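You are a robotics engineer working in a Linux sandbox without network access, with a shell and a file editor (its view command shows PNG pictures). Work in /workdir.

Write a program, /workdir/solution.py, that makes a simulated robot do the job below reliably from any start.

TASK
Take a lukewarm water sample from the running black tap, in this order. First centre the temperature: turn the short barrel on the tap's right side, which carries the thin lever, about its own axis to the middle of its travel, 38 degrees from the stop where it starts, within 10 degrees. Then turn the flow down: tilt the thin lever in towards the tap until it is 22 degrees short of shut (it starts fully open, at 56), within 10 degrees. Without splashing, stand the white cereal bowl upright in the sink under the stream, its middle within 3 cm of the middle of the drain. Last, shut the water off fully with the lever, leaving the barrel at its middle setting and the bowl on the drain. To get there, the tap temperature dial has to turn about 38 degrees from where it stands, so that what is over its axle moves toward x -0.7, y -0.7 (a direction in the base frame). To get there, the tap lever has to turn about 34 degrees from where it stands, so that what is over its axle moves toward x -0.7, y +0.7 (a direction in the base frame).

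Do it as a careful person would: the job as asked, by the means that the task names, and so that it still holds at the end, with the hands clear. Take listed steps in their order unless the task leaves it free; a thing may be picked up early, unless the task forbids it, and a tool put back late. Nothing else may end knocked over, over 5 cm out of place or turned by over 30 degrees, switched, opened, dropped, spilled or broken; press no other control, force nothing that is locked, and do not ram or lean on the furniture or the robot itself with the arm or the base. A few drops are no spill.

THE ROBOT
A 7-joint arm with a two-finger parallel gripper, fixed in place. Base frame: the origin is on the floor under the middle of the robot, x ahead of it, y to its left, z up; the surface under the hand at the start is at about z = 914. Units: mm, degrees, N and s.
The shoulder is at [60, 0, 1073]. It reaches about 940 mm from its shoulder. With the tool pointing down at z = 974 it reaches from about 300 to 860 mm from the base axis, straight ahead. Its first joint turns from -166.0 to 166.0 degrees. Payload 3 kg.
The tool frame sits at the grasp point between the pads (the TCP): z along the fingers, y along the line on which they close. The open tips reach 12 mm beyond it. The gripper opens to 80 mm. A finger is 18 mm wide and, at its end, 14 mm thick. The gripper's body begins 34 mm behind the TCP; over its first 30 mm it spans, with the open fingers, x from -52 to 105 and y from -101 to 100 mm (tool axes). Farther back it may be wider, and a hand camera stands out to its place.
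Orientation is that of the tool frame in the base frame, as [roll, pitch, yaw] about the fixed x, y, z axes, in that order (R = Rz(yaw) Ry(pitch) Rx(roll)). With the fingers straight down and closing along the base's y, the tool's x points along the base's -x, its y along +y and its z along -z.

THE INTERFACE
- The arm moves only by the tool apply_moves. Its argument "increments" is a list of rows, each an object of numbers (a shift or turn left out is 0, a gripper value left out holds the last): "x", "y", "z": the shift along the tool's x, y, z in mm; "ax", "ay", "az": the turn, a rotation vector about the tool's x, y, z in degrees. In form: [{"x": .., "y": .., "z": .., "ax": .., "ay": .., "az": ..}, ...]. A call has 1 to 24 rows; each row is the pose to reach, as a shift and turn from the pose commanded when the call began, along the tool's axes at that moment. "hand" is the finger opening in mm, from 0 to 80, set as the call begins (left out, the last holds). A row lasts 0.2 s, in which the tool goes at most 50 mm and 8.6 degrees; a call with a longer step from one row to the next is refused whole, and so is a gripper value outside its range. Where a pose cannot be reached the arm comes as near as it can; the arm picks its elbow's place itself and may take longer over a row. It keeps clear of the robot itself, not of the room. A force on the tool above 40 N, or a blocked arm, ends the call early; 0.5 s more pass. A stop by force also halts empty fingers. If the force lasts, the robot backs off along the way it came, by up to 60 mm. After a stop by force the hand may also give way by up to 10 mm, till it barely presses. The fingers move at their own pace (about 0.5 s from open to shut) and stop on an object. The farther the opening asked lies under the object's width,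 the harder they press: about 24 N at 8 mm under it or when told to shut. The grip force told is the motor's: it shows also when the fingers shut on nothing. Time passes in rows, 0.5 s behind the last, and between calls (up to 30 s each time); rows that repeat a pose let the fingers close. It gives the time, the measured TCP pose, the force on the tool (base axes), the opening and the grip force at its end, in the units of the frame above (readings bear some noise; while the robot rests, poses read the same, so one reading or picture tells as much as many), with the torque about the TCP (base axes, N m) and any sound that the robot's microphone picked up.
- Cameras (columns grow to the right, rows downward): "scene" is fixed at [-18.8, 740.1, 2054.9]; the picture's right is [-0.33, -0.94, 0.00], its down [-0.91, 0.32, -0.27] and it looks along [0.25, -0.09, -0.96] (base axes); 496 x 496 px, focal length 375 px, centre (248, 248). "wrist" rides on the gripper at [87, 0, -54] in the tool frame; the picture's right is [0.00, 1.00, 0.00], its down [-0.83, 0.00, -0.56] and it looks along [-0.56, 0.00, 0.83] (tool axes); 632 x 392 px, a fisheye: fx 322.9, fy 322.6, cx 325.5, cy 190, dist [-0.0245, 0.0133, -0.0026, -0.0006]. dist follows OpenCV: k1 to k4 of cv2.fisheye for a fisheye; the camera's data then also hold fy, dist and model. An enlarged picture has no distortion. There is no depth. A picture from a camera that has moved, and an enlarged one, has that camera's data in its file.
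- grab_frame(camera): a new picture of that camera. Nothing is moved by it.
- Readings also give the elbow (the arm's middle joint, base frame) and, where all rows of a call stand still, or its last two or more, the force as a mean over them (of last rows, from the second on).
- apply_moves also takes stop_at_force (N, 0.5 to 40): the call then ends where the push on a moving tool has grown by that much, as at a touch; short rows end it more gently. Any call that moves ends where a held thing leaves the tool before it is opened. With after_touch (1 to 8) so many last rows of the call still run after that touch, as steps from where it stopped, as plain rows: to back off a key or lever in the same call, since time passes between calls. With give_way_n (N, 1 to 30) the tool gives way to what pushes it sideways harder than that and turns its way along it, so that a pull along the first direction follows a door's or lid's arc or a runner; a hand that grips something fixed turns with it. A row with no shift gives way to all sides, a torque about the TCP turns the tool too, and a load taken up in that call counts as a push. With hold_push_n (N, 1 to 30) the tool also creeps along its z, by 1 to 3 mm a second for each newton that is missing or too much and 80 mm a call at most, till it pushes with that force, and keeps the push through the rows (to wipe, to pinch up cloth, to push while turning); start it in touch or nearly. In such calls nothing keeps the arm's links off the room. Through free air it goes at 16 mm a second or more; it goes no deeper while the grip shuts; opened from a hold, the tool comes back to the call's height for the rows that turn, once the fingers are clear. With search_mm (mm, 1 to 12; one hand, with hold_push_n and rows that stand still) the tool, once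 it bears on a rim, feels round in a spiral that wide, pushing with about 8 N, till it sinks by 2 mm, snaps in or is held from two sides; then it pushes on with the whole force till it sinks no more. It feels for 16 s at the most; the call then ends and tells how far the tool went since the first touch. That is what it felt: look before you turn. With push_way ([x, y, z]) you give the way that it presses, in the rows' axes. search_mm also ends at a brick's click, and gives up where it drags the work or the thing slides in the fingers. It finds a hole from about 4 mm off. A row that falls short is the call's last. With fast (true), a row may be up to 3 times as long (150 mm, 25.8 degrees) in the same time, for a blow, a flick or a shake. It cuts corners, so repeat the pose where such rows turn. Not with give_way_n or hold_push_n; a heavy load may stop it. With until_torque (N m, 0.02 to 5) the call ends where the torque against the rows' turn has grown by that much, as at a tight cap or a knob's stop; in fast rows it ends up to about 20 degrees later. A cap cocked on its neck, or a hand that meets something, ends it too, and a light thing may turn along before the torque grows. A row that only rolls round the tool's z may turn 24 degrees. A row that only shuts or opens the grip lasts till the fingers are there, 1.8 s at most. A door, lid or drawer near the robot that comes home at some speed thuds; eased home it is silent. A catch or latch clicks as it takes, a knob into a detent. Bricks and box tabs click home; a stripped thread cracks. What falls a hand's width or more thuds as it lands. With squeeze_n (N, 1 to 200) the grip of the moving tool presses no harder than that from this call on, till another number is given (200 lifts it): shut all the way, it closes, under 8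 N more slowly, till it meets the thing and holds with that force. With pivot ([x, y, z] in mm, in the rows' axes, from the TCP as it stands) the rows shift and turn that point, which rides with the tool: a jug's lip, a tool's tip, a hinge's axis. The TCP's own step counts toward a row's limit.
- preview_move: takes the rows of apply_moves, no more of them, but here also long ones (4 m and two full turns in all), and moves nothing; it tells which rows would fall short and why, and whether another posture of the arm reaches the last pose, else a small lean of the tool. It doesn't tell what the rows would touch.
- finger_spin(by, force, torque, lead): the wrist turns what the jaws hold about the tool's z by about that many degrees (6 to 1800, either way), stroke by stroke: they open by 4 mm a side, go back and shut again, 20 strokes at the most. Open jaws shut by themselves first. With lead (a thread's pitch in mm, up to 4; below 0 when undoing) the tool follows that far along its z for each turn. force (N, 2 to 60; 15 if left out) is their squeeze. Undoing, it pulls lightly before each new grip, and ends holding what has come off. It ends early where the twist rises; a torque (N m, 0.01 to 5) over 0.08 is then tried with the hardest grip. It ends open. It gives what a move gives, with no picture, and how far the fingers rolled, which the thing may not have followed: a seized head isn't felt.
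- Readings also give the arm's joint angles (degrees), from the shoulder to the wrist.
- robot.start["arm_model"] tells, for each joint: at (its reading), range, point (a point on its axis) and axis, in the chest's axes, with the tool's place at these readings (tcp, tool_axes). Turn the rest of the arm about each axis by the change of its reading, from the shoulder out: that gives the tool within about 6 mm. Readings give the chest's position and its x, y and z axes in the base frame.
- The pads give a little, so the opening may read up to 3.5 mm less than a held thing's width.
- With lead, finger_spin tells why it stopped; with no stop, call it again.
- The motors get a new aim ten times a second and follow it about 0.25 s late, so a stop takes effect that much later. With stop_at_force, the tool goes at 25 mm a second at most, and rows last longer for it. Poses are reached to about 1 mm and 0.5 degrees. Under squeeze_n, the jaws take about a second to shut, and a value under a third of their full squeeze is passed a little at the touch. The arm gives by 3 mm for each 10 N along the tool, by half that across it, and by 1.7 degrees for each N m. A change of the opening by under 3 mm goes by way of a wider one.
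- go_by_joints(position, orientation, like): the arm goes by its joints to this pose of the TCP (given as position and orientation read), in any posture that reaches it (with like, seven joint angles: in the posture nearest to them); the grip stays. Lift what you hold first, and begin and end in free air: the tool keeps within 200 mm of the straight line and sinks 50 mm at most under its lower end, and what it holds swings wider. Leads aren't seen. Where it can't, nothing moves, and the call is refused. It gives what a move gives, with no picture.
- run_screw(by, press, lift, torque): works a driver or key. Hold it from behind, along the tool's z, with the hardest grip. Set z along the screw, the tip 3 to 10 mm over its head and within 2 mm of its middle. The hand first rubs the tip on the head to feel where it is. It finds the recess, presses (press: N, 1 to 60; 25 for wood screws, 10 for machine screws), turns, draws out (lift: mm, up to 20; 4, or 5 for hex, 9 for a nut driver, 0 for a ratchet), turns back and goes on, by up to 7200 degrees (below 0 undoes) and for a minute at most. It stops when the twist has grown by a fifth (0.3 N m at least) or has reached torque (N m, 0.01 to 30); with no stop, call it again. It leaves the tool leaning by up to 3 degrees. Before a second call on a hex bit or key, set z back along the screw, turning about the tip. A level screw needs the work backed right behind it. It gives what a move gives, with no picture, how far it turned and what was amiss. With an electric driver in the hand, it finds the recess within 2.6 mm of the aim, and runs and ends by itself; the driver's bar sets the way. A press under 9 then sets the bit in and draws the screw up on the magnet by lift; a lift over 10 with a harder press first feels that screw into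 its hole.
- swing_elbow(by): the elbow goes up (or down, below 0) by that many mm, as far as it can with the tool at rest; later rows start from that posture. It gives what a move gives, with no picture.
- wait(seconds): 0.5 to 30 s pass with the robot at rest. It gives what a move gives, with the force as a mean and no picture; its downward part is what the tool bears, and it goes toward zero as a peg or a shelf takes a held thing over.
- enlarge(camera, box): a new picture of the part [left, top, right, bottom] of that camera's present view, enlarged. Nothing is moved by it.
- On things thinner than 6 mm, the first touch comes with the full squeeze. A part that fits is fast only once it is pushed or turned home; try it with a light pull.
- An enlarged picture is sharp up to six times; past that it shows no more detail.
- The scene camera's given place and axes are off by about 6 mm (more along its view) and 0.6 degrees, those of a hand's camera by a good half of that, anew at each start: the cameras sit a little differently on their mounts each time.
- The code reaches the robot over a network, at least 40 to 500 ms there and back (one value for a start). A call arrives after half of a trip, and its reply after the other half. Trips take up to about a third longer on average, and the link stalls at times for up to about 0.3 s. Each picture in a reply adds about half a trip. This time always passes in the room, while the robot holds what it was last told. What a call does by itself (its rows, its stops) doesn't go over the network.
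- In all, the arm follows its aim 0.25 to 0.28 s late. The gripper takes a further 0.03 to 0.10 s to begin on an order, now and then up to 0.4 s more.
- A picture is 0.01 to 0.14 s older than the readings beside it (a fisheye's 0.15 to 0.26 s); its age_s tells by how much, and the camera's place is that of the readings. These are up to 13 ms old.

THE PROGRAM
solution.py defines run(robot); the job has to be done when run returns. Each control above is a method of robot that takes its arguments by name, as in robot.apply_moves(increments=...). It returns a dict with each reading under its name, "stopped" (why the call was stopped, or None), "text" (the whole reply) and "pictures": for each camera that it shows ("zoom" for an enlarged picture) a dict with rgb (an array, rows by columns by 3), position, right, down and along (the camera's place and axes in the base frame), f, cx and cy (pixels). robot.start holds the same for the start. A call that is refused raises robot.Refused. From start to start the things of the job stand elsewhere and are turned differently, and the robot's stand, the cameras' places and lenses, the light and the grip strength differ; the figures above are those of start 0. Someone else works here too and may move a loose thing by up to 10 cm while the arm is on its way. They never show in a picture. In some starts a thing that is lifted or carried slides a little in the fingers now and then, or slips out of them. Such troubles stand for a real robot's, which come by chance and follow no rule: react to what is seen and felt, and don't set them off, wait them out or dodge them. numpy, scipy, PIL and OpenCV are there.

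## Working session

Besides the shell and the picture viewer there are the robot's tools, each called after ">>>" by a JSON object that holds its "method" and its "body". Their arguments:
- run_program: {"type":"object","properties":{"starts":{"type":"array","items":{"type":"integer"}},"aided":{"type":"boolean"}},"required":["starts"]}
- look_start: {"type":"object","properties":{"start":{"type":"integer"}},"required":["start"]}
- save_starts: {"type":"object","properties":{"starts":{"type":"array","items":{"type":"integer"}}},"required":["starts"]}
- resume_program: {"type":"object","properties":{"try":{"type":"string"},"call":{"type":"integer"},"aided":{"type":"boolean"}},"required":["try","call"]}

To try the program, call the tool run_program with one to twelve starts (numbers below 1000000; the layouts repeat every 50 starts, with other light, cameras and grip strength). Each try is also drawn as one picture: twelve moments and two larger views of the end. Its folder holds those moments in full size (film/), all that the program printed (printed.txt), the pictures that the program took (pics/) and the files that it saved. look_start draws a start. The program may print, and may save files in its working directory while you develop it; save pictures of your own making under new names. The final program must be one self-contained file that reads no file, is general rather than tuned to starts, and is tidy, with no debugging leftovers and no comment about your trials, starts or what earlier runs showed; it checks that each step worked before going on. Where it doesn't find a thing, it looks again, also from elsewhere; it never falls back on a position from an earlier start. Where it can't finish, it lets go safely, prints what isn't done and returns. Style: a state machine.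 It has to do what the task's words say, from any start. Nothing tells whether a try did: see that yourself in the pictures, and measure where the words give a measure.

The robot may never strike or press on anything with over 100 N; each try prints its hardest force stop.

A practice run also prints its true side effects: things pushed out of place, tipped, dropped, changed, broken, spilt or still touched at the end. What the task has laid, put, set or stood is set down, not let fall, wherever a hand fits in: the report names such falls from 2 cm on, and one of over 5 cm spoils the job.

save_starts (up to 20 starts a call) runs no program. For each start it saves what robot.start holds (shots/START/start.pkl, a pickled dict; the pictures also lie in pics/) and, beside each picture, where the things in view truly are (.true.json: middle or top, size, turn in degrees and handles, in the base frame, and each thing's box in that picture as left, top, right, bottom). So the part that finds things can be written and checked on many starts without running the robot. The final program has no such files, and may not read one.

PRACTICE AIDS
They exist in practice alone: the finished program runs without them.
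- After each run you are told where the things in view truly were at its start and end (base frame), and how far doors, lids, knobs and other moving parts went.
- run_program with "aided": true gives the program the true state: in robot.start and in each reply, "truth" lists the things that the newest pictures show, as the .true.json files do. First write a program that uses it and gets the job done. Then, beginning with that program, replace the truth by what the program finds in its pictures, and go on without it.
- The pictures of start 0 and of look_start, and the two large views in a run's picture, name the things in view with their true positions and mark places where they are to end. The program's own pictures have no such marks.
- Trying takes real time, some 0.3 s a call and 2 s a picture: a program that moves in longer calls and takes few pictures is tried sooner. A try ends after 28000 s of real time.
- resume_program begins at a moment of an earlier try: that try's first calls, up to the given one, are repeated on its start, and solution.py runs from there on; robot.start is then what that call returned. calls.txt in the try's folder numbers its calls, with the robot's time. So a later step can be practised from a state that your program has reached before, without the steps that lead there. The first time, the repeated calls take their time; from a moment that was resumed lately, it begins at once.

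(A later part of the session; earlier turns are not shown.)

```bash
cd /workdir; cat dev/see.py
```

```text
"""Takes a lukewarm water sample: centre the tap's barrel, turn the flow down,
stand the bowl on the drain, shut the water off.

Lengths are in mm and angles in degrees.  Most geometry is given in the sink frame: its
origin is on the floor under the tap, u points to the wall, v to the left and z up.
"""
from collections import Counter
from functools import partial
from itertools import repeat

import cv2
import numpy as np
from scipy.optimize import least_squares
from scipy.spatial.transform import Rotation

UP = np.array([0.0, 0.0, 1.0])

# Shapes in the sink frame.  A rod is (one end, other end, radius).
COUNTER_Z, BASIN_Z = 914.0, 695.0
NECK = [(0, -4.8, 1025), (0, -4.8, 1132), (-2.8, -5.2, 1150), (-11.7, -6.5, 1164), (-25.4, -8.4, 1173.8),
        (-45, -11.2, 1181.6), (-74, -15.5, 1187.6), (-111, -20.7, 1186), (-141.8, -25.2, 1177.5),
        (-161.4, -28, 1165), (-172.2, -29.5, 1147.6), (-171.6, -29.4, 1129)]
TAP = [((0, -4.8, 916.7), (0, -4.8, 919), 27.0), ((0, -4.8, 919), (0, -4.8, 1025), 22.9),
       ((0, -4.8, 975), (0, -77.3, 975), 22.1)] + [(a, b, 11.8) for a, b in zip(NECK, NECK[1:])]
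AXLE = np.array([0.0, -67.7, 975.0])
LEVER_HINGE, LEVER_LENGTH, LEVER_RADIUS = 9.0, 61.9, 5.4
SPRAYER = [(8, -313, z) for z in (930, 970, 1010, 1050)]
DRAIN, DRAIN_RADIUS = np.array([-164.5, -4.5]), 58.0

# The bowl's outside as (height, radius), from the rim down, and a finger pad's outline in the tool frame.
BOWL_SHAPE = np.array([(68, 73.5), (66.5, 75), (62, 74.3), (56, 73), (46, 70), (36, 65), (26, 58), (16, 49),
                       (6, 39), (0, 35)])
RIM_HEIGHT, RIM_RADIUS = 66.5, 75.0
MOUNT_SPREAD = np.array([3, 3, 4, 0.3, 0.3, 0.3])
PAD = np.array([(9.6, 0.8, 8.4), (9.6, 9.0, 8.4), (9.6, 8.9, -5.6), (-9.6, 8.9, -5.6), (-9.6, 0.8, -5.6)])


def unit(v):
    v = np.asarray(v, float)
    return v / np.maximum(np.linalg.norm(v, axis=-1, keepdims=True), 1e-9)


def turn(vector):
    """Rotation matrix of a rotation vector."""
    return Rotation.from_rotvec(vector, degrees=True).as_matrix()


def heading(azimuth, dip=0.0):
    """Unit vector at an azimuth, dipping below the level."""
    a, d = np.radians(azimuth), np.radians(dip)
    return np.stack([np.cos(a) * np.cos(d), np.sin(a) * np.cos(d), -np.sin(d) + 0 * a], axis=-1)


def axes_from(z, x):
    """Axes (as columns) with this z, and x as near to the given one as can be."""
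    z = unit(z)
    x = unit(np.asarray(x, float) - z * np.dot(x, z))
    return np.column_stack([x, np.cross(z, x), z])


def circle(centre, axis, radius, count):
    frame = axes_from(axis, np.eye(3)[np.argmin(np.abs(axis))])
    return np.asarray(centre) + radius * heading(np.arange(count) * 360 / count) @ frame.T


def grid(*ranges):
    return np.stack(np.meshgrid(*ranges, indexing="ij"), axis=-1).reshape(-1, len(ranges))


class Frame:
    """An origin and axes (as columns)."""

    def __init__(self, origin, axes):
        self.origin, self.axes = np.asarray(origin, float), np.asarray(axes, float)

    def out(self, points):
        return np.asarray(points, float) @ self.axes.T + self.origin

    def into(self, points):
        return (np.asarray(points, float) - self.origin) @ self.axes

    def moved(self, shift, rotation=(0, 0, 0)):
        """This frame shifted along and turned about its own axes."""
        return Frame(self.out(shift), self.axes @ turn(rotation))

    def __matmul__(self, other):
        return Frame(self.out(other.origin), self.axes @ other.axes)

    def gap(self, other):
        """The shift and turn, in this frame's axes, that lead to another frame."""
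        return self.into(other.origin), Rotation.from_matrix(self.axes.T @ other.axes).as_rotvec(degrees=True)

    def inverse(self):
        return Frame(self.into(np.zeros(3)), self.axes.T)

    def tilt(self):
        return np.degrees(np.arccos(np.clip(self.axes[2, 2], -1, 1)))


def spot(u, v, z):
    return Frame([u, v, z], np.eye(3))


def lever_frame(tilt, dial):
    """The lever (along z, from its hinge) when tilted out from shut, on the barrel turned from its stop."""
    return spot(*AXLE).moved([0, 0, 0], [0, -dial, 0]).moved(LEVER_HINGE * UP, [tilt, 0, 0])


def lever_rod(tilt, dial):
    return *lever_frame(tilt, dial).out([0 * UP, LEVER_LENGTH * UP]), LEVER_RADIUS


class View:
    """A picture and the camera that took it; `free` marks the pixels that the hand doesn't hide."""

    def __init__(self, picture, tool=None, opening=80.0, mount=np.zeros(6)):
        self.rgb = cv2.GaussianBlur(picture["rgb"].astype(np.float32), (0, 0), 0.7)
        self.grey = self.rgb.mean(axis=2)
        self.focal = np.array([picture["f"], picture.get("fy", picture["f"])])
        self.centre = np.array([picture["cx"], picture["cy"]]) - 0.5
        self.dist = picture["dist"] if picture.get("model") == "fisheye" else None
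        self.given = Frame(picture["position"], np.column_stack([picture[k] for k in ("right", "down", "along")]))
        self.tool, self.opening = tool, opening
        self.remount(mount)
        self.free = np.ones(self.grey.shape, np.uint8)
        if tool is not None:
            self.hide_hand()
        self.free = cv2.erode(self.free, np.ones((5, 5)), borderValue=0)

    def remount(self, mount):
        self.camera = self.given.moved(mount[:3], mount[3:])

    def hide_hand(self):
        gap = self.opening / 2
        boxes = [grid((-12, 12), side * (gap + np.array(ys)), zs) for side in (-1, 1)
                 for ys, zs in (((-3, 17), (-13, 15)), ((0, 30), (-34, -10)))]
        boxes += [grid((-20, 20), (y, y + 26), (-50, -32)) for y in range(-104, 104, 26)]
        for corners in boxes:
            self.fill(self.free, self.tool.out(corners), 0)
        rows, columns = np.indices(self.grey.shape)
        self.free[np.hypot(columns - self.centre[0], rows - self.centre[1]) > 335] = 0

    def fill(self, mask, points, value=1):
        """Paint the convex outline of the points."""
        hull = cv2.convexHull(np.round(np.clip(self.project(points), -2000, 2000) * 8).astype(np.int32))
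        cv2.fillConvexPoly(mask, hull, value, shift=3)

    def project(self, points):
        p = self.camera.into(points)
        if self.dist is None:
            scale = 1 / np.maximum(p[..., 2], 1.0)
        else:
            off = np.maximum(np.hypot(p[..., 0], p[..., 1]), 1e-9)
            angle = np.minimum(np.arctan2(off, p[..., 2]), 1.5)
            scale = angle * np.polyval([*self.dist[::-1], 1.0], angle ** 2) / off
        return self.centre + self.focal * p[..., :2] * scale[..., None]

    @staticmethod
    def sample(image, pixels):
        """Values at rows of pixels (n, m, 2); zero outside the picture."""
        return cv2.remap(image, pixels.astype(np.float32), None, cv2.INTER_LINEAR)

    def shows(self, pixels):
        return self.sample(self.free, pixels.reshape(-1, *pixels.shape[-2:])).reshape(pixels.shape[:-1]) > 0

    def normals(self, points, tangents, inner):
        """Pixels of outline points, and the outline's normals there, pointing away from `inner`."""
        pixels = self.project(points)
        normals = unit(self.project(points + tangents) - pixels)[:, ::-1] * [1, -1]
        return pixels, normals * np.sign(np.sum(normals * (pixels - self.project(inner)), axis=1))[:, None]

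    def edges(self, pixels, normals, reach, dark_inside):
        """The best edge within `reach` pixels along each normal: its offset and its contrast."""
        offsets = np.arange(-reach - 1, reach + 1.1, 0.5)
        lines = pixels[:, None] + normals[:, None] * offsets[:, None]
        colours = self.sample(self.rgb, lines)
        step = colours[:, 4:] - colours[:, :-4]
        step = step.mean(axis=2) if dark_inside else np.sqrt((step ** 2).mean(axis=2))
        contrast = step / ((colours[:, 4:] + colours[:, :-4]).mean(axis=2) / 2 + 15)
        rows = np.arange(len(pixels))
        best = np.argmax(step * (1 - 0.4 * (offsets[2:-2] / reach) ** 2), axis=1)
        near = np.clip(best[:, None] + np.arange(-3, 4), 0, step.shape[1] - 1)
        weights = np.maximum(step[rows[:, None], near], 1e-3) ** 4
        return np.sum(offsets[2:-2][near] * weights, axis=1) / weights.sum(axis=1), contrast[rows, best]


def rod_outline(view, frame, rods, others=()):
    """Points (in `frame`) on the outline that rods show in a view, with their pixels and normals."""
    eye = frame.into(view.camera.origin)
    mask = np.zeros(view.grey.shape, np.uint8)
    for a, b, radius in (*rods, *others):
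        way = np.subtract(b, a)
        view.fill(mask, frame.out(np.vstack([circle(a, way, radius, 24), circle(b, way, radius, 24)])))
    parts = []
    for a, b, radius in rods:
        a, b = np.array(a, float), np.array(b, float)
        local = axes_from(b - a, eye - a)
        lean = min(radius / np.dot(eye - a, local[:, 0]), 1.0)
        count = max(1, int(np.linalg.norm(b - a) / min(5, radius / 2)))
        spine = a + (b - a) * (np.arange(count)[:, None] + 0.5) / count
        for side in (-1, 1):
            rim = radius * local @ [lean, side * np.sqrt(1 - lean ** 2), 0]
            parts.append(np.hstack([spine + rim, np.tile(local[:, 2], (count, 1)), spine]))
        for end in (a, b):
            ring = circle(end, b - a, radius, int(radius) + 14)
            parts.append(np.hstack([ring, np.cross(local[:, 2], ring - end) / radius, np.tile(end, (len(ring), 1))]))
    points, tangents, inner = np.hsplit(np.vstack(parts), 3)
    pixels, normals = view.normals(frame.out(points), tangents @ frame.axes.T, frame.out(inner))
    across = pixels[:, None] + normals[:, None] * np.array([[1.5], [4.0]])
    keep = ~view.sample(mask, across).any(axis=1) & view.shows(across).all(axis=1)
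    return points[keep], pixels[keep], normals[keep]


def tap_outline(view, sink, lever):
    return rod_outline(view, sink, TAP, [lever_rod(*lever)])


def lever_outline(view, sink, lever):
    """The lever's outline, with its points in the lever's own frame."""
    points, pixels, normals = rod_outline(view, sink, [lever_rod(*lever)], TAP[1:4])
    return lever_frame(*lever).into(points), pixels, normals


def pad_outline(view, tool):
    gap = np.array([0, view.opening / 2, 0])
    sides = np.diff(PAD, axis=0)
    points = (gap + PAD[:-1] + np.linspace(0.25, 0.75, 4)[:, None, None] * sides).reshape(-1, 3)
    points, tangents, inner = (np.vstack([one, one * [1, -1, 1]]) for one in (
        points, np.tile(unit(sides), (4, 1)), np.tile(gap + [0, 3, 3], (len(points), 1))))
    return points, *view.normals(tool.out(points), tangents @ tool.axes.T, tool.out(inner))


def bowl_outline(view, bowl, count=90):
    surface = np.vstack([circle(UP * height, UP, radius, 72) for height, radius in BOWL_SHAPE])
    eye = bowl.into(view.camera.origin)
    middle = UP * RIM_HEIGHT * 0.6
    seen = (surface - eye) @ axes_from(middle - eye, np.cross(middle - eye, [1, 0.3, 0.1]))
    flat = seen[:, :2] / np.maximum(seen[:, 2:], 1.0)
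    hull = cv2.convexHull(flat.astype(np.float32), returnPoints=False)[:, 0]
    hull = np.r_[hull, hull[0]]
    run = np.r_[0, np.cumsum(np.linalg.norm(np.diff(flat[hull], axis=0), axis=1))]
    points = np.column_stack([np.interp(np.arange(count) / count * run[-1], run, c) for c in surface[hull].T])
    tangents = unit(np.roll(points, -1, axis=0) - np.roll(points, 1, axis=0))
    pixels, normals = view.normals(bowl.out(points), tangents @ bowl.axes.T, bowl.out(middle))
    keep = view.shows(pixels[:, None] + normals[:, None] * np.array([[-3.0], [3.0]])).all(axis=1)
    return points[keep], pixels[keep], normals[keep]


def fit_outlines(parts, start, spread, reaches, dark):
    """Fit numbers x, each within about its `spread` of 0, so that outlines lie on edges in pictures.

    parts(x) lists (view, frame, outline function).  Edges are sought within each of `reaches` pixels in turn.
    Returns x, and for each part the share of its outline that was found where it belongs."""
    x, spread = np.array(start, float), np.array(spread, float)

    def misses(x):
        return [np.sum((view.project(frame.out(points)) - found) * normals, axis=1)
                for (view, frame, _), (points, found, normals, _) in zip(parts(x), matches)]

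    def soft_misses(x):
        miss = np.concatenate(misses(x)) * 4 / reach
        return np.r_[np.sign(miss) * np.sqrt(np.log1p(miss ** 2)) * weights * reach / 4, x / spread]

    for reach in reaches:
        matches = []
        for view, frame, outline in parts(x):
            points, pixels, normals = outline(view, frame)
            offsets, contrast = view.edges(pixels, normals, reach, dark) if len(points) else (np.zeros(0),) * 2
            matches.append((points, pixels + normals * offsets[:, None], normals,
                            np.clip(contrast / (0.4 if dark else 0.15), 0, 1)))
        weights = np.concatenate([match[3] for match in matches])
        x = least_squares(soft_misses, x, x_scale=spread, max_nfev=12).x
    return x, [np.sum((np.abs(miss) < 1.4) & (match[3] > 0.3)) / max(len(miss), 25)
               for miss, match in zip(misses(x), matches)]


def darker_inside(view, pixels, normals, gap):
    """How much darker it is just inside than just outside each point of several outlines (n, m, 2); up to 1."""
    inside, outside = (view.sample(view.grey, pixels + side * gap * normals) + 8 for side in (-1, 1))
    return np.clip(np.log(outside / inside), -0.3, 0.8) / 0.8


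def snap_to_tap(view, sink, lever):
    """Search round a rough sink frame for the place where the tap's outline fits the view best."""
    for span, yaws, gap in ((56, np.arange(-6, 7, 3.0), 4), (9, np.arange(-4, 4.5, 1.0), 2.5)):
        points, _, normals = tap_outline(view, sink, lever)
        if len(points) < 60:
            return sink, 0.0
        shifts = grid(np.linspace(-span, span, 21), np.linspace(-span, span, 21), [0.0])
        tries = (view.project(sink.out(shifts[:, None] + points @ turn(UP * yaw).T)) for yaw in yaws)
        scores = np.array([np.mean(darker_inside(view, p, normals, gap) * view.shows(p), axis=1) for p in tries])
        k, n = np.unravel_index(scores.argmax(), scores.shape)
        sink = sink.moved(shifts[n], UP * yaws[k])
    return sink, scores.max()


def fit_mount(view):
    """A first estimate of the hand camera's mounting error, from where it shows the finger pads."""
    def parts(x):
        view.remount(x)
        return [(view, view.tool, pad_outline)]

    view.remount(np.zeros(6))
    points, _, normals = pad_outline(view, view.tool)
    shifts = grid(np.arange(-10, 10.5), np.arange(-10, 10.5), np.arange(-16, 17, 2.0))
    pixels = view.project(view.tool.out(points) - (shifts @ view.given.axes.T)[:, None])
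    ranked = shifts[np.argsort(-darker_inside(view, pixels, normals, 4).mean(axis=1))]
    fits = [fit_outlines(parts, [*shift, 0, 0, 0], MOUNT_SPREAD, (8, 4, 2), True) for shift in ranked[:20]]
    return max(fits, key=lambda fit: fit[1])[0]


def fit_tap(views, sink, lever, mount):
    """Fit the sink frame and the hand camera's mounting error to the tap and the pads in several views.

    Returns both, and the least share of the tap's outline that any view shows where it belongs."""
    level = Frame([*sink.origin[:2], 0.0], sink.axes)

    def parts(x):
        for view in views:
            view.remount(x[4:])
        return [(view, level.moved(x[:3], UP * x[3]), partial(tap_outline, lever=lever)) for view in views] + [
            (view, view.tool, pad_outline) for view in views]

    x, shares = fit_outlines(parts, [0, 0, sink.origin[2], 0, *mount], [30, 30, 1, 5, *MOUNT_SPREAD],
                             (10, 6, 4, 2, 2), True)
    return level.moved(x[:3], UP * x[3]), x[4:], min(shares[:len(views)])


def fit_lever(view, sink):
    """The lever's tilt and the barrel's turn as a view shows them, and the share of the lever's outline found."""
    def contrast(lever, shift=np.zeros(3), weight=1.0):
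        _, pixels, normals = lever_outline(view, sink.moved(shift), lever)
        if not len(pixels):
            return 0.0
        inside, outside = view.sample(view.grey, pixels + np.array([-3, 3])[:, None, None] * normals)
        return np.mean(outside - weight * inside) * min(len(pixels), 20)

    def parts(x):
        frame, lever = sink.moved(x[2:]), rough + x[:2]
        return [(view, frame @ lever_frame(*lever), lambda view, _: lever_outline(view, frame, lever)),
                (view, frame, partial(tap_outline, lever=lever))]

    rough = max(grid(np.arange(0, 57, 7.0), np.arange(0, 76, 7.5)), key=contrast)
    fits = [fit_outlines(parts, [0, dial, 0, 0, 0], [15, 15, 1, 1, 1], (8, 5, 3, 2), True) for dial in (0, -8, 8)]
    # Light on the lever's end face makes a second edge there; the true one has the brighter outside.
    x, shares = max(fits, key=lambda fit: contrast(rough + fit[0][:2], fit[0][2:], 0.3))
    return rough + x[:2], shares[0]


def fit_bowl(view, sink, guesses, spread, least=0.55):
    """The bowl's frame (at its foot, in the sink frame) that fits a view best, or None if no guess leads to it.

    `spread` is how far a guess may be off, in shift (3) and tilt (2); the `least` share of the outline must show."""
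    def place(x):
        return guess.moved(x[:3] + RIM_HEIGHT * UP, [*x[3:], 0]).moved(-RIM_HEIGHT * UP)

    best, bowl = least, None
    for guess, search in [(guess, 2.5) for guess in guesses[:1]] + [(guess, spread[0]) for guess in guesses]:
        scale = view.focal[0] / np.linalg.norm(sink.out(guess.origin) - view.camera.origin)
        reaches = np.round(np.geomspace(np.clip(search * scale, 3, 30), 2, 6))
        x, (share,) = fit_outlines(lambda x: [(view, sink @ place(x), bowl_outline)],
                                   np.zeros(5), spread, reaches, False)
        if share > best and is_plain(view, sink @ place(x)):
            best, bowl = share, place(x)
        if best > 0.8:
            break
    return bowl


def is_plain(view, bowl):
    """Whether the bowl's mouth shows an even, light surface, unlike the counter or the drain."""
    mouth = np.vstack([circle(UP * RIM_HEIGHT, UP, radius, 60) for radius in (52, 58, 64)])
    pixels = view.project(bowl.out(mouth)).reshape(3, 60, 2)
    shown = view.shows(pixels)
    white = view.sample(view.rgb.min(axis=2), pixels) + 8
    steps = np.abs(np.log(white / np.roll(white, 1, axis=1)))
    return shown.sum() > 60 and np.median(steps[shown]) < 0.065 and np.median(white[shown]) > np.median(
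        view.rgb.min(axis=2))


class Plan:
    """A view laid out on level planes, over a grid of places in a frame."""

    def __init__(self, view, frame, us, vs):
        self.view, self.frame, self.cell = view, frame, us[1] - us[0]
        self.places = grid(us, vs, [0.0]).reshape(len(us), len(vs), 3)

    def at(self, image, height):
        """The image on the plane at this height, and where the view shows that plane."""
        pixels = self.view.project(self.frame.out(self.places + UP * height))
        return self.view.sample(image, pixels), self.view.shows(pixels)

    def slope(self, height):
        """The gradient of the log brightness on a plane (as complex numbers), and where it is known."""
        grey, shown = self.at(self.view.grey, height)
        along_u, along_v = np.gradient(np.log(grey + 8))
        return along_u + 1j * along_v, cv2.erode(np.uint8(shown), np.ones((7, 7)))

    def shifted(self, layer, offset):
        """For each place, the layer's value at this offset from it."""
        du, dv = np.asarray(offset[:2]) / self.cell
        return cv2.warpAffine(layer, np.float32([[1, 0, -dv], [0, 1, -du]]), layer.shape[::-1])


def find_sink(view):
    """A score and the rough sink frame, from the dark tap, the rim's straight edges and the smooth basin."""
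    span = np.arange(-1600, 1601, 8.0)
    plan = Plan(view, Frame(np.zeros(3), np.eye(3)), span, span)
    spine = [(0, -5, 940), (0, -5, 990), (0, -40, 975), (0, -65, 975), (0, -5, 1080), *NECK[::2], *NECK[5:8:2], *SPRAYER]
    thin = []
    for *_, height in spine:
        grey, shown = plan.at(view.grey, height)
        grey = cv2.blur(grey, (2, 2)) + 8
        around = cv2.morphologyEx(cv2.medianBlur(grey, 3), cv2.MORPH_CLOSE, np.ones((11, 11)))
        darker = np.clip(np.log(cv2.blur(around, (3, 3)) / grey) - 0.3, 0, 0.6) / 0.6
        thin.append(np.float32(darker * shown * (grey < 0.6 * np.median(view.grey) + 8)))
    slope, shown = plan.slope(COUNTER_Z)
    grain = cv2.GaussianBlur(np.dstack([(slope ** 2).real, (slope ** 2).imag, np.abs(slope) ** 2]), (0, 0), 1.5)
    grain = np.float32(grain[..., :2] / (grain[..., 2:] + 0.001) * shown[..., None])
    slope, shown = plan.slope(BASIN_Z)
    rough = np.float32(np.clip(cv2.blur(np.abs(slope), (5, 5)) / 0.06, 0, 1) - 0.5) * shown
    lengthwise = grid([-35, -490, -540], np.arange(-350, 351, 100))
    crosswise = grid(np.arange(-450, -49, 100), [-400])
    smooth = grid([-130], [-260, -180, -110, 110, 180, 260])
    found = []
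    for yaw in range(0, 360, 3):
        axes = turn(UP * yaw)[:2, :2]

        def mean(layers, points):
            return sum(plan.shifted(layer, axes @ point[:2]) for layer, point in zip(layers, points)) / len(points)

        lined = grain @ np.float32(heading(2 * yaw)[:2])
        score = (mean(thin, spine) + 0.6 * mean(repeat(lined), lengthwise) - 0.3 * mean(repeat(lined), crosswise)
                 - 0.3 * mean(repeat(rough), smooth) + 0.3 * plan.shifted(rough, axes @ DRAIN))
        depth, side = np.moveaxis(plan.places[..., :2] @ axes, -1, 0)
        score *= (depth > 600) & (np.hypot(depth, side) < 1250)
        found.append((score.max(), Frame(plan.places.reshape(-1, 3)[score.argmax()], turn(UP * yaw))))
    return max(found, key=lambda item: item[0])


def find_drain(view, sink):
    """The drain's middle in the sink frame, from the thin dark line round its flange, and that line's contrast."""
    ring = heading(np.arange(0, 360, 3.0))
    middle, best = np.array([*DRAIN, BASIN_Z]), 0.0
    for span, step, width in ((16, 1.0, 2.5), (2, 0.25, 2.0)):
        across = np.arange(-span, span + step / 2, step)
        tries = middle + grid(across, across, [0.0])
        scores = []
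        for radius in DRAIN_RADIUS + np.array([-1.0, 0.0, 1.0]):
            pixels = [view.project(sink.out(tries[:, None] + ring * (radius + k * width))) for k in (-1, 0, 1, 2)]
            inner, line, outer, floor = (np.log(view.sample(view.grey, p) + 8) for p in pixels)
            ridge = np.clip(outer - line, -0.1, 0.15) + 0.5 * np.clip(inner - line, -0.1, 0.15)
            scores.append(np.mean((ridge - np.minimum(np.abs(floor - outer), 0.1)) * view.shows(pixels[1]), axis=1))
        scores = np.max(scores, axis=0)
        middle, best = tries[scores.argmax()], scores.max()
    return middle[:2], best


def find_rims(view, sink, us, vs, foot, count):
    """Places within these ranges where a white disc as wide as the bowl's rim shows, best first."""
    margin = RIM_RADIUS + 30
    plan = Plan(view, sink, *(np.arange(low - margin, high + margin, 4.0) for low, high in (us, vs)))
    white, shown = plan.at(np.log(view.rgb.min(axis=2) + 8), foot + RIM_HEIGHT)
    white, shown = cv2.GaussianBlur(white, (0, 0), 0.8), cv2.erode(np.float32(shown), np.ones((7, 7)))
    score = np.zeros_like(white)
    for way in heading(np.arange(0, 360, 10.0)):
        deep, inner, outer = (plan.shifted(white, way * (RIM_RADIUS + k)) for k in (-22, -8, 9))
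        step = np.clip(inner - outer, -0.3, 0.5) - np.minimum(np.abs(deep - inner), 0.3)
        score += step * plan.shifted(shown, way * RIM_RADIUS)
    peaks = (score == cv2.dilate(score, np.ones((11, 11)))) & (score > 1.5)
    return [spot(u, v, foot) for u, v, _ in plan.places[peaks][np.argsort(-score[peaks])[:count]]]
```

```bash
cd /workdir; cat dev/dbg.py; echo ------; cat dev/sim.py; echo ------; cat dev/fault.py dev/buildf.py; echo -----; cat dev/t33.py; echo ----; cat dev/brief.py
```

```text
# ---- practice-only logging ----
import pickle, builtins
np.set_printoptions(precision=1, suppress=True, linewidth=200)
class Spy:
    def __init__(s, r):
        s.r, s.start, s.Refused, s.n, s.job, s.true, s.last = r, r.start, r.Refused, 0, None, {}, r.start
        s.see(r.start); s.T = None
        if 'sink' in s.true:
            F = turn(UP * (s.true['sink']['yaw'] + 90)); s.T = Frame(np.array([*s.true['sink']['top'][:2], 0]) + F @ [265, 0, 0], F)
    def see(s, rep): s.true.update({x['name']: x for x in rep.get('truth', [])})
    def apply_moves(s, **k):
        rep = s.last = s.r.apply_moves(**k); j = s.job; S = j.sink or spot(0, 0, 0)
        print('    mv t%.1f' % rep['time'], len(k['increments']), {a: b for a, b in k.items() if a != 'increments'}, S.into(rep['position']), 'F', np.array(rep['contact_force']) @ S.axes,
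              'T', np.array(rep['wrist_torque']) @ S.axes * 100, 'op', rep['opening'], 'q', np.round(rep['joint angles']).astype(int).tolist(), rep['stopped'] or '', [v for a, v in rep.items() if 'sound' in a or 'hear' in a] or '')
        return rep
    def go_by_joints(s, **k):
        rep = s.last = s.r.go_by_joints(**k); S = s.job.sink
        print('    joints t%.1f' % rep['time'], S.into(rep['position']), 'like', np.round(k['like']).astype(int).tolist(), 'q', np.round(rep['joint angles']).astype(int).tolist(), rep['stopped'] or '')
        return rep
    def swing_elbow(s, **k):
        rep = s.last = s.r.swing_elbow(**k); S = s.job.sink
        print('    elbow t%.1f' % rep['time'], S.into(rep['position']), 'q', np.round(rep['joint angles']).astype(int).tolist(), rep['stopped'] or '', rep['text'][:150].replace(chr(10), ' '))
        return rep
    def grab_frame(s, camera):
        rep = s.r.grab_frame(camera=camera); s.see(rep); j = s.job; s.n += 1; p = dict(rep['pictures'][camera])
        p.update(p=j.arm.pose.origin, R=j.arm.pose.axes, opening=j.arm.opening, true=dict(s.true), mount=j.mount, sink=j.sink and (j.sink.origin, j.sink.axes), drain=j.drain,
                 held=j.held and (j.held.origin, j.held.axes), bowl=j.bowl and (j.bowl.origin, j.bowl.axes), step=s.step)
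        if s.T: p.update(o=s.T.origin, F=s.T.axes)
        pickle.dump(p, open('w%02d.pkl' % s.n, 'wb'))
        t = ''
        if s.T and j.sink:
            b = s.true.get('cereal bowl'); t = ('TRUE', [s.true[n]['now'] for n in ('tap lever', 'tap temperature dial') if n in s.true], b and (j.sink.into(b['centre']), b['tilt']), 'cereal bowl' in [x['name'] for x in rep['truth']])
        print('    pic', s.n, camera, *t)
        return rep
def _wrap(name, show):
    f = globals()[name]
    def g(*a, **k):
        r = f(*a, **k); print('      ', name, show(r)); return r
    globals()[name] = g
def run(robot):
    spy = Spy(robot); spy.step = ''
    log = open('log.txt', 'w')
    def pr(*a):
        if a[0] == 'Step:': spy.step = a[1]
        if a[0] in ('Trouble:', 'Done.', 'Not done:'): builtins.print(spy.step, *[str(x)[:100] for x in a])
        builtins.print(*a, file=log, flush=True)
    globals()['print'] = pr
    rel = lambda f: np.r_[spy.T.gap(f)[0], spy.T.gap(f)[1][2]] if spy.T else f.origin
    shares = []
    fo = fit_outlines
    def fo2(*a):
        r = fo(*a); shares.append(round(float(r[1][0]), 2)); return r
    globals()['fit_outlines'] = fo2
    def take():
        r = shares[:]; shares.clear(); return r
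    _wrap('find_sink', lambda r: (round(float(r[0]), 2), rel(r[1])))
    _wrap('snap_to_tap', lambda r: (rel(r[0]), round(float(r[1]), 2), max(take())))
    _wrap('fit_tap', lambda r: (rel(r[0]), r[1], round(float(r[2]), 2), take() and ''))
    _wrap('fit_lever', lambda r: (r[0], take()))
    _wrap('find_drain', lambda r: (r[0], round(float(r[1]), 3)))
    _wrap('fit_bowl', lambda r: (r and (r.out(34 * UP), 'foot', r.origin, 'lean', r.axes[:2, 2] * 57.3), take()))
    spy.job = Job(spy); spy.job.run()
------
"""Runs the real state machine on a kinematic stand-in with perfect perception; reports clearances."""
import sys; sys.path.insert(0,'dev'); sys.path.insert(0,'.')
import model as M, numpy as np, types, cv2, builtins
from summ import load
from scipy.spatial.transform import Rotation
np.set_printoptions(precision=0,suppress=True,linewidth=200)
def module():
    S=types.ModuleType('S'); exec(open('dev/see.py').read()+open('dev/act.py').read(),S.__dict__); return S
def step(q,p,R,n=3):
    q=q.copy()
    for it in range(n):
        pc,Rc,P,A=M.fk(q); e=np.r_[(p-pc)/300,cv2.Rodrigues(R@Rc.T)[0].ravel()]
        J=np.vstack([np.cross(A,pc-P).T/300,A.T]); q=np.clip(q+np.degrees(J.T@np.linalg.solve(J@J.T+1e-5*np.eye(6),e)),M.RG[:,0],M.RG[:,1])
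    return q
class Fake:
    class Refused(Exception): pass
    def __init__(s,S,i,bowl=None):
        s.S=S; d,t,F,o=load(i); s.start=d; s.sink=S.Frame(o,F); s.b=[*s.sink.into([0,0,0])[:2],t['sink']['yaw']+90]
        s.q=np.array(d['joint angles']); s.op=80; s.log=[]; s.state=''; s.t=0; s.lever=np.array([56.,0]); s.swings=[]
        s.bowl=bowl or S.spot(*s.sink.into(t['cereal bowl']['centre'])[:2],914); s.held=None
    def pose(s): return s.S.Frame(*M.fk(s.q)[:2])
    def note(s):
        f=s.sink.inverse()@s.pose(); c={**M.clear(f.origin,f.axes,s.op),**M.armclear(s.b,s.q)}
        s.log.append((s.state,s.q.copy(),c,f.origin))
    def reply(s,stop=None):
        f=s.pose()
        if s.held: s.bowl=s.sink.inverse()@f@s.held
        return {'position':f.origin,'orientation':Rotation.from_matrix(f.axes).as_euler('xyz',degrees=True),'opening':s.op,'joint angles':s.q,'stopped':stop,'contact_force':[0,0,0]}
    def apply_moves(s,increments,hand=None,stop_at_force=None,**k):
        f0=s.pose(); tool=s.sink.inverse()@f0; s.t+=.7
        if hand is not None:
            s.op=max(hand,11)
            s.held=tool.inverse()@s.bowl if hand==0 and 'bowl' in s.state else None
        for r in increments:
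            g=f0.moved([r[a] for a in 'xyz'],[r['a'+a] for a in 'xyz']); f=s.pose(); sh,ro=f.gap(g); s.t+=.2
            for k in (.5,1): m=f.moved(sh*k,ro*k); s.q=step(s.q,m.origin,m.axes,2)
            s.note()
            if stop_at_force and s.held and (s.sink.inverse()@s.pose()@s.held).origin[2]<687: return s.reply('as much as was asked')
            if stop_at_force and s.state=='shut_off' and s.op<12 and s.sink.into(s.pose().origin)[1]>-65: return s.reply('as much as was asked')
        return s.reply()
    def swing_elbow(s,by):
        f=s.pose(); q0=s.q.copy(); s.t+=1.5
        for it in range(150):
            pc,Rc,P,A=M.fk(s.q); J=np.vstack([np.cross(A,pc-P).T/300,A.T]); n=np.linalg.svd(J)[2][-1]
            g=np.cross(A[:3],P[3]-P[:3])[:,2]@n[:3]
            if abs(g)<3: break
            s.q=step(s.q+n*np.sign(g)*min(2,abs(g)/5),f.origin,f.axes,2)
            if it%5==0: s.note()
        s.swings.append(('up',int(q0[2]),int(s.q[2]),int(s.q[1]))); return s.reply()
    def go_by_joints(s,position,orientation,like):
        q0=s.q.copy(); like=np.array(like); dev=0; s.t+=1.5
        for k in (.25,.5,.75,1): s.q=q0+(like-q0)*k; s.note(); dev=max(dev,np.linalg.norm(s.pose().origin-position))
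        s.swings.append((s.state,int(q0[4]),int(like[4]),int(abs(like-q0).max()),int(dev)))
        return s.reply()
def run(i,S=None,bowl=None,hook=None):
    S=S or module(); r=Fake(S,i,bowl); out=[]
    def pr(*a):
        if a[0]=='Step:': r.state=a[1]
        else: out.append(' '.join(map(str,a)))
        if hook: hook(r,a)
    S.print=pr; S.Job.look=lambda *a:None
    S.find_sink=lambda v:(1,r.sink); S.fit_mount=lambda v:np.zeros(6); S.snap_to_tap=lambda *a:(r.sink,1); S.fit_tap=lambda *a:(r.sink,np.zeros(6),1)
    S.fit_lever=lambda *a:(r.lever,1); S.find_drain=lambda *a:(S.DRAIN,1); S.fit_bowl=lambda *a:r.bowl
    S.Job.search=lambda j,v,us,vs,foot: r.bowl if abs(r.bowl.origin[2]-foot)<40 else None
    j=S.Job(r); wl=j.work_lever
    def work(tilt,**k): x=wl(tilt,**k); r.lever=np.array([22 if 5<tilt<40 else max(tilt,0),38]); return x
    j.work_lever=work; j.run(); r.out=out; return r
def report(i,r,lim=25):
    bad={}
    for st,q,c,p in r.log:
        for k,v in c.items():
            if (st,k) not in (('set_bowl','stream'),('check_bowl','stream')) and v<(lim if k.startswith('arm') else 12) and v<bad.get((st,k),99): bad[st,k]=int(v)
    Q=np.array([x[1] for x in r.log])
    print(i,[int(x) for x in r.b],'t',int(r.t),'min',Q.min(0),'max',Q.max(0),[o for o in r.out if 'Trouble' in o or 'Not' in o],{a[:9]+':'+b:v for (a,b),v in bad.items()}, 'swings',[(x[0][:5],*x[1:]) for x in r.swings])
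if __name__=='__main__':
    for i in [int(a) for a in sys.argv[1:]] or (27,7,0,6,10,33,1,3,31,4,5,11,14,8,19,2,18):
        r=run(i); report(i,r)
        if len(sys.argv)>1:
            print(r.swings); last=None
            for k,(st,q,c,p) in enumerate(r.log):
                if k%12==0: m=min((x for x in c if x.startswith('arm')),key=c.get); print('  ',st,p,q,m,int(c[m]))
------


# ---- practice-only fault injection ----
_am = Spy.apply_moves
def _faulty(s, **k):
    j = s.job
    kind, what = FAULT[min(FAULT, key=lambda p: np.linalg.norm(np.subtract(p, s.start['position'])))].split('/')
    if getattr(s, 'done', False): return _am(s, **k)
    if kind == 'drain' and s.step == 'find_bowl' or kind == 'drain' and s.step == 'reach_bowl':
        s.done = True; j.drain = j.drain + eval(what); builtins.print('FAULT: drain off', what)
    if kind == 'wait' and s.step == 'set_bowl':
        s.done = True; s.r.wait(seconds=float(what)); builtins.print('FAULT: waited', what)
    if kind == 'shallow' and s.step == 'pick_bowl' and 'stop_at_force' in k:
        s.done = True; builtins.print('FAULT: shallow grip'); rows = k['increments']
        rep = dict(_am(s, **{**k, 'increments': [{**r, 'z': r['z'] * (1 - float(what) / rows[-1]['z'])} for r in rows]})); rep['stopped'] = None
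        class Lie(dict): pass
        j.arm.check_orig = j.arm.check
        def once(reply, aim):
            j.arm.check = j.arm.check_orig; j.arm.read(reply); j.arm.aim = j.arm.pose; return False
        j.arm.check = once
        return rep
    if kind == 'drop' and j.held is not None and 'hand' not in k and s.step in ('pick_bowl', 'carry_bowl', 'set_bowl'):
        for n, r in enumerate(k['increments']):
            u, v, z = (j.sink.inverse() @ j.arm.aim.moved([r[a] for a in 'xyz'], [r['a' + a] for a in 'xyz']) @ j.held).origin
            if eval(what):
                s.done = True
                _am(s, **{**k, 'increments': k['increments'][:n + 1]})
                builtins.print('FAULT: dropping at', round(u), round(v), round(z))
                _am(s, increments=[{'x': 0}] * 4, hand=30)
                rep = dict(_am(s, increments=[{'x': 0}] * 6, hand=0)); rep['stopped'] = 'the held thing left the tool'
                return rep
    return _am(s, **k)
Spy.apply_moves = _faulty
import sys; sys.path.insert(0,'dev')
from summ import load
F={tuple(float(x) for x in load(int(a.split(':')[0])%50)[0]['position']):a.split(':')[1] for a in sys.argv[1:]}
open('solution.py','w').write(''.join(open('dev/'+f).read() for f in ('see.py','act.py','dbg.py','fault.py'))+f'FAULT = {F!r}\n'); print(F)
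-----
import re,glob,sys,numpy as np
num=lambda s:[float(x) for x in re.findall(r'-?\d+\.?\d*',s)]
for f in sorted(sum((glob.glob(f'runs/{p}*/log.txt') for p in sys.argv[1:]),[])):
    L=open(f).read().split('\n'); Q=np.array([num(l.split(' q [')[1].split(']')[0]) for l in L if ' q [' in l]).astype(int)
    print(f[5:-8],'first',Q[0].tolist(),'q2min',Q[:,1].min(),'q3',Q[:,2].min(),Q[:,2].max(),'swings',sum('joints t' in l for l in L))
----
import re,glob,sys,numpy as np
num=lambda s:[float(x) for x in re.findall(r'-?\d+\.?\d*',s)]
for d in sorted(sum((glob.glob(f'runs/{p}*') for p in sys.argv[1:]),[])):
    import os; f=d+'/log.txt' if os.path.exists(d+'/log.txt') else d+'/printed.txt'
    L=open(f).read().replace('array(','').split('\n'); steps=[]; prev=None; ev=[]; t=0; st=''; sh=[]
    for l in L:
        if l.startswith('Step'): st=l[6:]; steps.append(st)
        m=re.match(r'\s+\w+ t([\d.]+)',l)
        if m: t=float(m.group(1))
        if 'TRUE' in l:
            a=num(l.split('TRUE')[1])
            if len(a)>=6:
                if prev and a[4]>940 and a[4]<955 and np.hypot(a[2]-prev[2],a[3]-prev[3])>5: ev+=[f'moved {a[2]-prev[2]:.0f},{a[3]-prev[3]:.0f}@{st}']*('bowl' in st)
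                if a[5]>5: ev.append(f'tilt{a[5]:.0f}@{st}')
                prev=a
        if 'fit_bowl' in l and 'None' in l: ev.append('nofit@'+st)
        if l.startswith('Trouble'): ev.append(l[9:50]+'@'+st)
    extra=[f'{s}x{steps.count(s)}' for s in dict.fromkeys(steps) if steps.count(s)>(2 if s in('centre_dial','lower_flow') else 1)]
    print(d[5:],t,extra,ev,[tuple(num(l)) for l in L if l.startswith('The ')][-4:],L[-2][:30])
```

```bash
cd /workdir; cat dev/t26.py; echo -----; cat dev/t27.py; echo; head -c 6000 runs/026_start169/log.txt; ls runs | tail -40
```

```text
import sys; sys.path.insert(0,'dev')
import sim, numpy as np
from multiprocessing import Pool
def one(i):
    r=sim.run(i); o={}
    for st,q,c,p in r.log:
        if st in('carry_bowl','set_bowl'):
            for k,v in c.items():
                if v<30 and v<o.get((st[:3],k),(99,))[0]: o[st[:3],k]=(int(v),*p.round().astype(int).tolist())
    Q=np.array([x[1] for x in r.log if x[0] in('carry_bowl','set_bowl')])
    return f"{i} {[int(round(x)) for x in r.b]} {[x for x in r.out if 'Trou' in x or 'Not' in x]} "+' '.join(f'{a}:{b}{v}' for (a,b),v in o.items())+f" q4min {Q[:,3].min():.0f} sw {[x[1:] for x in r.swings if 'carry' in x[0]]}"
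if __name__=='__main__':
    with Pool(2) as p:
        for l in p.map(one,[int(a) for a in sys.argv[1:]] or range(36)): print(l)
-----
import sys; sys.path.insert(0,'dev')
import sim, numpy as np
from multiprocessing import Pool
am=sim.Fake.apply_moves
def one(a):
    i,u,v=a
    def f(s,increments,**k):
        if s.state=='carry_bowl' and not getattr(s,'n0',0):
            for n in range(1,len(increments)+1):
                pass
            rep=am(s,increments,**k)
            if s.bowl.origin[2]<900:
                s.held=None; s.op=0; s.bowl=s.S.spot(u,v,695); s.n0=len(s.log); rep=s.reply('the held thing left')
            return rep
        return am(s,increments,**k)
    sim.Fake.apply_moves=f
    r=sim.run(i); o={}
    for st,q,c,p in r.log[r.n0:]:
        if 'bowl' in st:
            for k,x in c.items():
                if x<8 and (k!='stream' or x<0) and x<o.get(k,(99,))[0]: o[k]=(int(x),st[:4],*p.round().astype(int).tolist())
    return i,u,v,[x[9:25] for x in r.out if 'Trou' in x or 'Not' in x][1:3],o
if __name__=='__main__':
    L=[int(a) for a in sys.argv[1:]]
    with Pool(2) as p:
        for l in p.imap(one,[(i,u,v) for u in (-340,-280,-230,-180,-130) for v in (-310,-250,-150,-60) for i in L]):
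            if l[3] or l[4]: print(*l)

Step: find_sink
    pic 1 scene
       find_sink (1.29, array([ 5.,  2.,  0., -3.]))
Step: measure_tap
    mv t7.7 8 {'hand': 80} [-419.  -299.7 1231. ] F [ 0.9  0.4 -0.4] T [ 0.1 -2.  -1. ] op 79.8 q [10, -52, 27, 141, 23, 66, -6]  
    pic 2 wrist TRUE [56.0, 0.0] (array([-280.5, -495.4,  948. ]), 0) True
    pic 3 wrist TRUE [56.0, 0.0] (array([-280.5, -495.4,  948. ]), 0) True
       snap_to_tap (array([ 1.2, -1.3,  0. , -1. ]), 0.95, 1.0)
       fit_tap (array([ 5.1,  1.2,  0.4, -0.7]), array([-2.5, -1.2,  1.7, -0.2, -0.2, -0.2]), 0.94, '')
    mv t12.7 11 {'hand': 80} [-198.8 -139.9 1048.2] F [ 0.6 -0.7  0.3] T [ 0.  0. -3.] op 79.8 q [-80, -16, 119, 124, 4, 16, 19]  
    joints t14.2 [-200.  -140.1 1050.1] like [-104, -10, 142, 124, -18, 17, 36] q [-97, -10, 136, 124, -15, 16, 33] 
    joints t15.6 [-199.8 -139.8 1049.6] like [-121, -8, 160, 124, -26, 18, 41] q [-113, -9, 152, 124, -22, 18, 38] 
    pic 4 wrist TRUE [56.0, 0.0] (array([-300.3, -482.8,  947.6]), 0) True
       fit_tap (array([ 3.6,  1.7,  0.6, -0.4]), array([-2.7, -1.6,  1.5, -0.2, -0. , -0.2]), 0.93, '')
    mv t20.4 17 {} [ -87.9 -158.  1122.3] F [ 0.5  0.1 -0.3] T [ 0. -1. -1.] op 79.8 q [-113, -17, 145, 109, 18, 16, -104]  
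    pic 5 wrist TRUE [56.0, 0.0] (array([-300.9, -482.1,  947.4]), 0) True
       fit_tap (array([ 0.1,  0. , -0.6, -0.2]), array([-2.8, -1.6,  0.8,  0. ,  0. , -0.2]), 0.88, '')
Step: centre_dial
    mv t25.2 17 {'hand': 80} [-199.4 -139.3 1049.5] F [ 0.9 -0.6 -0.5] T [-0.  2. -1.] op 79.8 q [-67, -26, 107, 124, 33, 19, -2]  
    pic 6 wrist TRUE [56.0, 0.0] (array([-299.4, -479.1,  948.6]), 0) True
       fit_lever (array([55.6,  7.7]), [0.98, 0.98, 0.98])
The lever is at 55.6 and the barrel at 7.7 degrees.
    mv t27.2 3 {'hand': 80} [-199.3 -139.4 1049.6] F [0.9 0.6 0. ] T [-0.  1.  0.] op 79.8 q [-67, -26, 107, 124, 33, 19, -2]  
    joints t28.8 [-199.3 -139.9 1049.9] like [-75, -17, 115, 126, 9, 15, 15] q [-74, -17, 114, 125, 11, 16, 14] 
    joints t30.3 [-199.7 -139.4 1049.6] like [-95, -10, 134, 125, -13, 16, 31] q [-90, -11, 129, 125, -9, 16, 28] 
    joints t31.8 [-199.5 -139.8 1049.9] like [-113, -8, 152, 125, -23, 17, 38] q [-105, -9, 144, 125, -19, 17, 36] 
    joints t33.2 [-199.9 -139.4 1050. ] like [-129, -7, 168, 124, -28, 18, 42] q [-118, -8, 156, 125, -24, 17, 39] 
    mv t37.3 17 {'hand': 30} [ -24.5 -124.8 1044.2] F [ 0.2  0.2 -0.5] T [-2.  3.  0.] op 29.2 q [-117, -37, 146, 93, 43, 17, -120]  
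    mv t39.9 5 {'stop_at_force': 8} [   0.7 -107.2 1010.6] F [-0.4  0.3  0.7] T [-3.  4.  2.] op 29.2 q [-119, -46, 146, 84, 48, 19, -122]  
    mv t42.0 4 {'hand': 0, 'squeeze_n': 24} [   0.7 -106.9 1010.9] F [1.1 1.7 1.4] T [3. 2. 4.] op 10.7 q [-119, -46, 146, 84, 48, 18, -122]  
    mv t45.2 12 {} [ -23.4 -106.7 1003.7] F [2.6 4.  2.7] T [-4. -8.  0.] op 10.7 q [-113, -45, 141, 89, 56, 17, -97]  
    mv t47.2 3 {'hand': 30} [ -23.4 -106.7 1003.7] F [-0.9 -0.1  0.3] T [-1. -2.  1.] op 30.1 q [-113, -45, 141, 89, 56, 17, -97]  
    mv t48.5 3 {} [ -94.  -151.5 1093.6] F [-0.1 -0.4  0.2] T [-4.  2. -1.] op 30.1 q [-95, -26, 126, 109, 46, 17, -93]  
Step: centre_dial
    mv t51.9 13 {'hand': 80} [-201.  -136.8 1048.3] F [ 0.8 -0.1  0.1] T [2. 3. 2.] op 79.9 q [-62, -39, 100, 121, 55, 27, -15]  
    pic 7 wrist TRUE [56.0, 40.3] (array([-299.4, -479.1,  948.6]), 0) True
       fit_lever (array([55.5, 40.7]), [1.0, 1.0, 1.0])
The lever is at 55.5 and the barrel at 40.7 degrees.
Step: lower_flow
    mv t54.0 3 {'hand': 80} [-198.8 -140.5 1049.2] F [-0.3  0.4 -0.5] T [ 1.  0. -1.] op 79.9 q [-62, -38, 100, 121, 55, 27, -16]  
    pic 8 wrist TRUE [56.0, 40.3] (array([-299.4, -479.1,  948.6]), 0) True
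       fit_lever (array([55.7, 40.6]), [1.0, 1.0, 1.0])
The lever is at 55.7 and the barrel at 40.6 degrees.
    mv t56.3 3 {'hand': 80} [-198.8 -140.4 1049.2] F [ 0.3 -0.7 -0.4] T [1. 1. 2.] op 79.9 q [-62, -38, 100, 121, 55, 27, -16]  
    joints t57.8 [-199.8 -139.8 1049.9] like [-67, -25, 107, 124, 31, 18, 0] q [-67, -25, 106, 124, 30, 19, 0] 
    joints t59.3 [-200.  -140.3 1049.9] like [-76, -16, 115, 125, 7, 16, 17] q [-74, -17, 114, 126, 10, 16, 15] 
    joints t60.8 [-200.1 -140.1 1049.5] like [-96, -10, 135, 125, -14, 16, 32] q [-91, -11, 130, 126, -11, 16, 30] 
    joints t62.2 [-199.6 -139.8 1050.7] like [-115, -8, 153, 125, -24, 17, 39] q [-107, -8, 146, 125, -20, 17, 37] 
    mv t65.7 13 {'hand': 30} [ -50.5 -125.2 1034.6] F [-0.1  0.5 -0.1] T [-3. -3.  0.] op 30.0 q [-118, -32, 150, 100, 38, 12, -87]  
    mv t68.3 5 {'stop_at_force': 8} [ -22.3 -106.8 1004.2] F [ 0.4 -0.6  0.5] T [-1. -3. -2.] op 30.0 q [-118, -42, 148, 90, 47, 15, -91]  
    mv t70.4 4 {'hand': 0, 'squeeze_n': 24} [ -23.  -106.8 1004. ] F [-0.5 -0.   0.9] T [-2.  5. 13.] op 10.8 q [-118, -42, 148, 90, 47, 15, -91]  
    mv t73.6 12 {} [ -33.7  -83.1 1019.2] F [-1.  -5.9 -1.1] T [-15.    4.9  -9. ] op 10.8 q [-114, -43, 144, 88, 44, 17, -86]  
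    mv t75.6 3 {'hand': 30} [ -33.7  -83.1 1019.2] F [ 0.6 -0.6 -0.1] T [-0.  3. -2.] op 30.0 q [-114, -43, 144, 88, 44, 17, -86]  
    mv t77.0 3 {} [-104.7 -119.4 1107.2] F [-0.2 -0.8 -0.3] T [1. 0. 2.] op 30.0 q [-96, -25, 129, 107, 35, 17, -82]  
Step: lower_flow
    mv t80.4 13 {'hand': 80} [-201.8 -141.  1051. ] F [-0.2  0.1 -0.1] T [ 0. -1.  2.] op 79.8 q [-62, -34, 101, 122, 48, 24, -11]  
    pic 9 wrist TRUE [20.6, 37.8] (array([-299.4, -479.1,  948.6]), 0) True
       fit_lever (array([20.4, 37.7]), [1.0, 1.0, 1.0])
The lever is at 20.4 and the barrel at 37.7 degrees.
Step: find_drain
    mv t85.5 18 {'hand': 80} [-305.6  -11.3  832.5] F [-0.7 -0.5 -0.2] T [-1.  1. -1.] op 79.8 q [-78, -54, 130, 101, 29, 43, -44]  
    pic 10 wrist TRUE [20.6, 37.8] (array([-299.4, -479.1,  948.6]), 0) True
       find_drain (array([-164.8,   -4.2]), 0.053)
Step: find_bowl
    pic 11 scene TRUE [20.6, 37.8] (array([-299.4, -479.1,  948.6]), 0) True
       fit_bowl ((array([-302.7, -478.6,  948.5]), 'foot', array([-302.4, -479.2,  914.5]), 'lean', array([-0.6,  0.9])), [1020_start83
020_start84
020_start85
021_start104
021_start108
021_start113
021_start116
021_start119
021_start121
021_start122
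021_start123
021_start124
021_start125
021_start126
021_start128
022_start104
022_start108
022_start125
022_start66
023_start12
023_start20
023_start3
023_start33
024_start33
025_start0
025_start10
025_start12
025_start2
025_start20
025_start3
025_start31
025_start7
026_start10
026_start12
026_start155
026_start159
026_start166
026_start169
026_start31
026_start33
```

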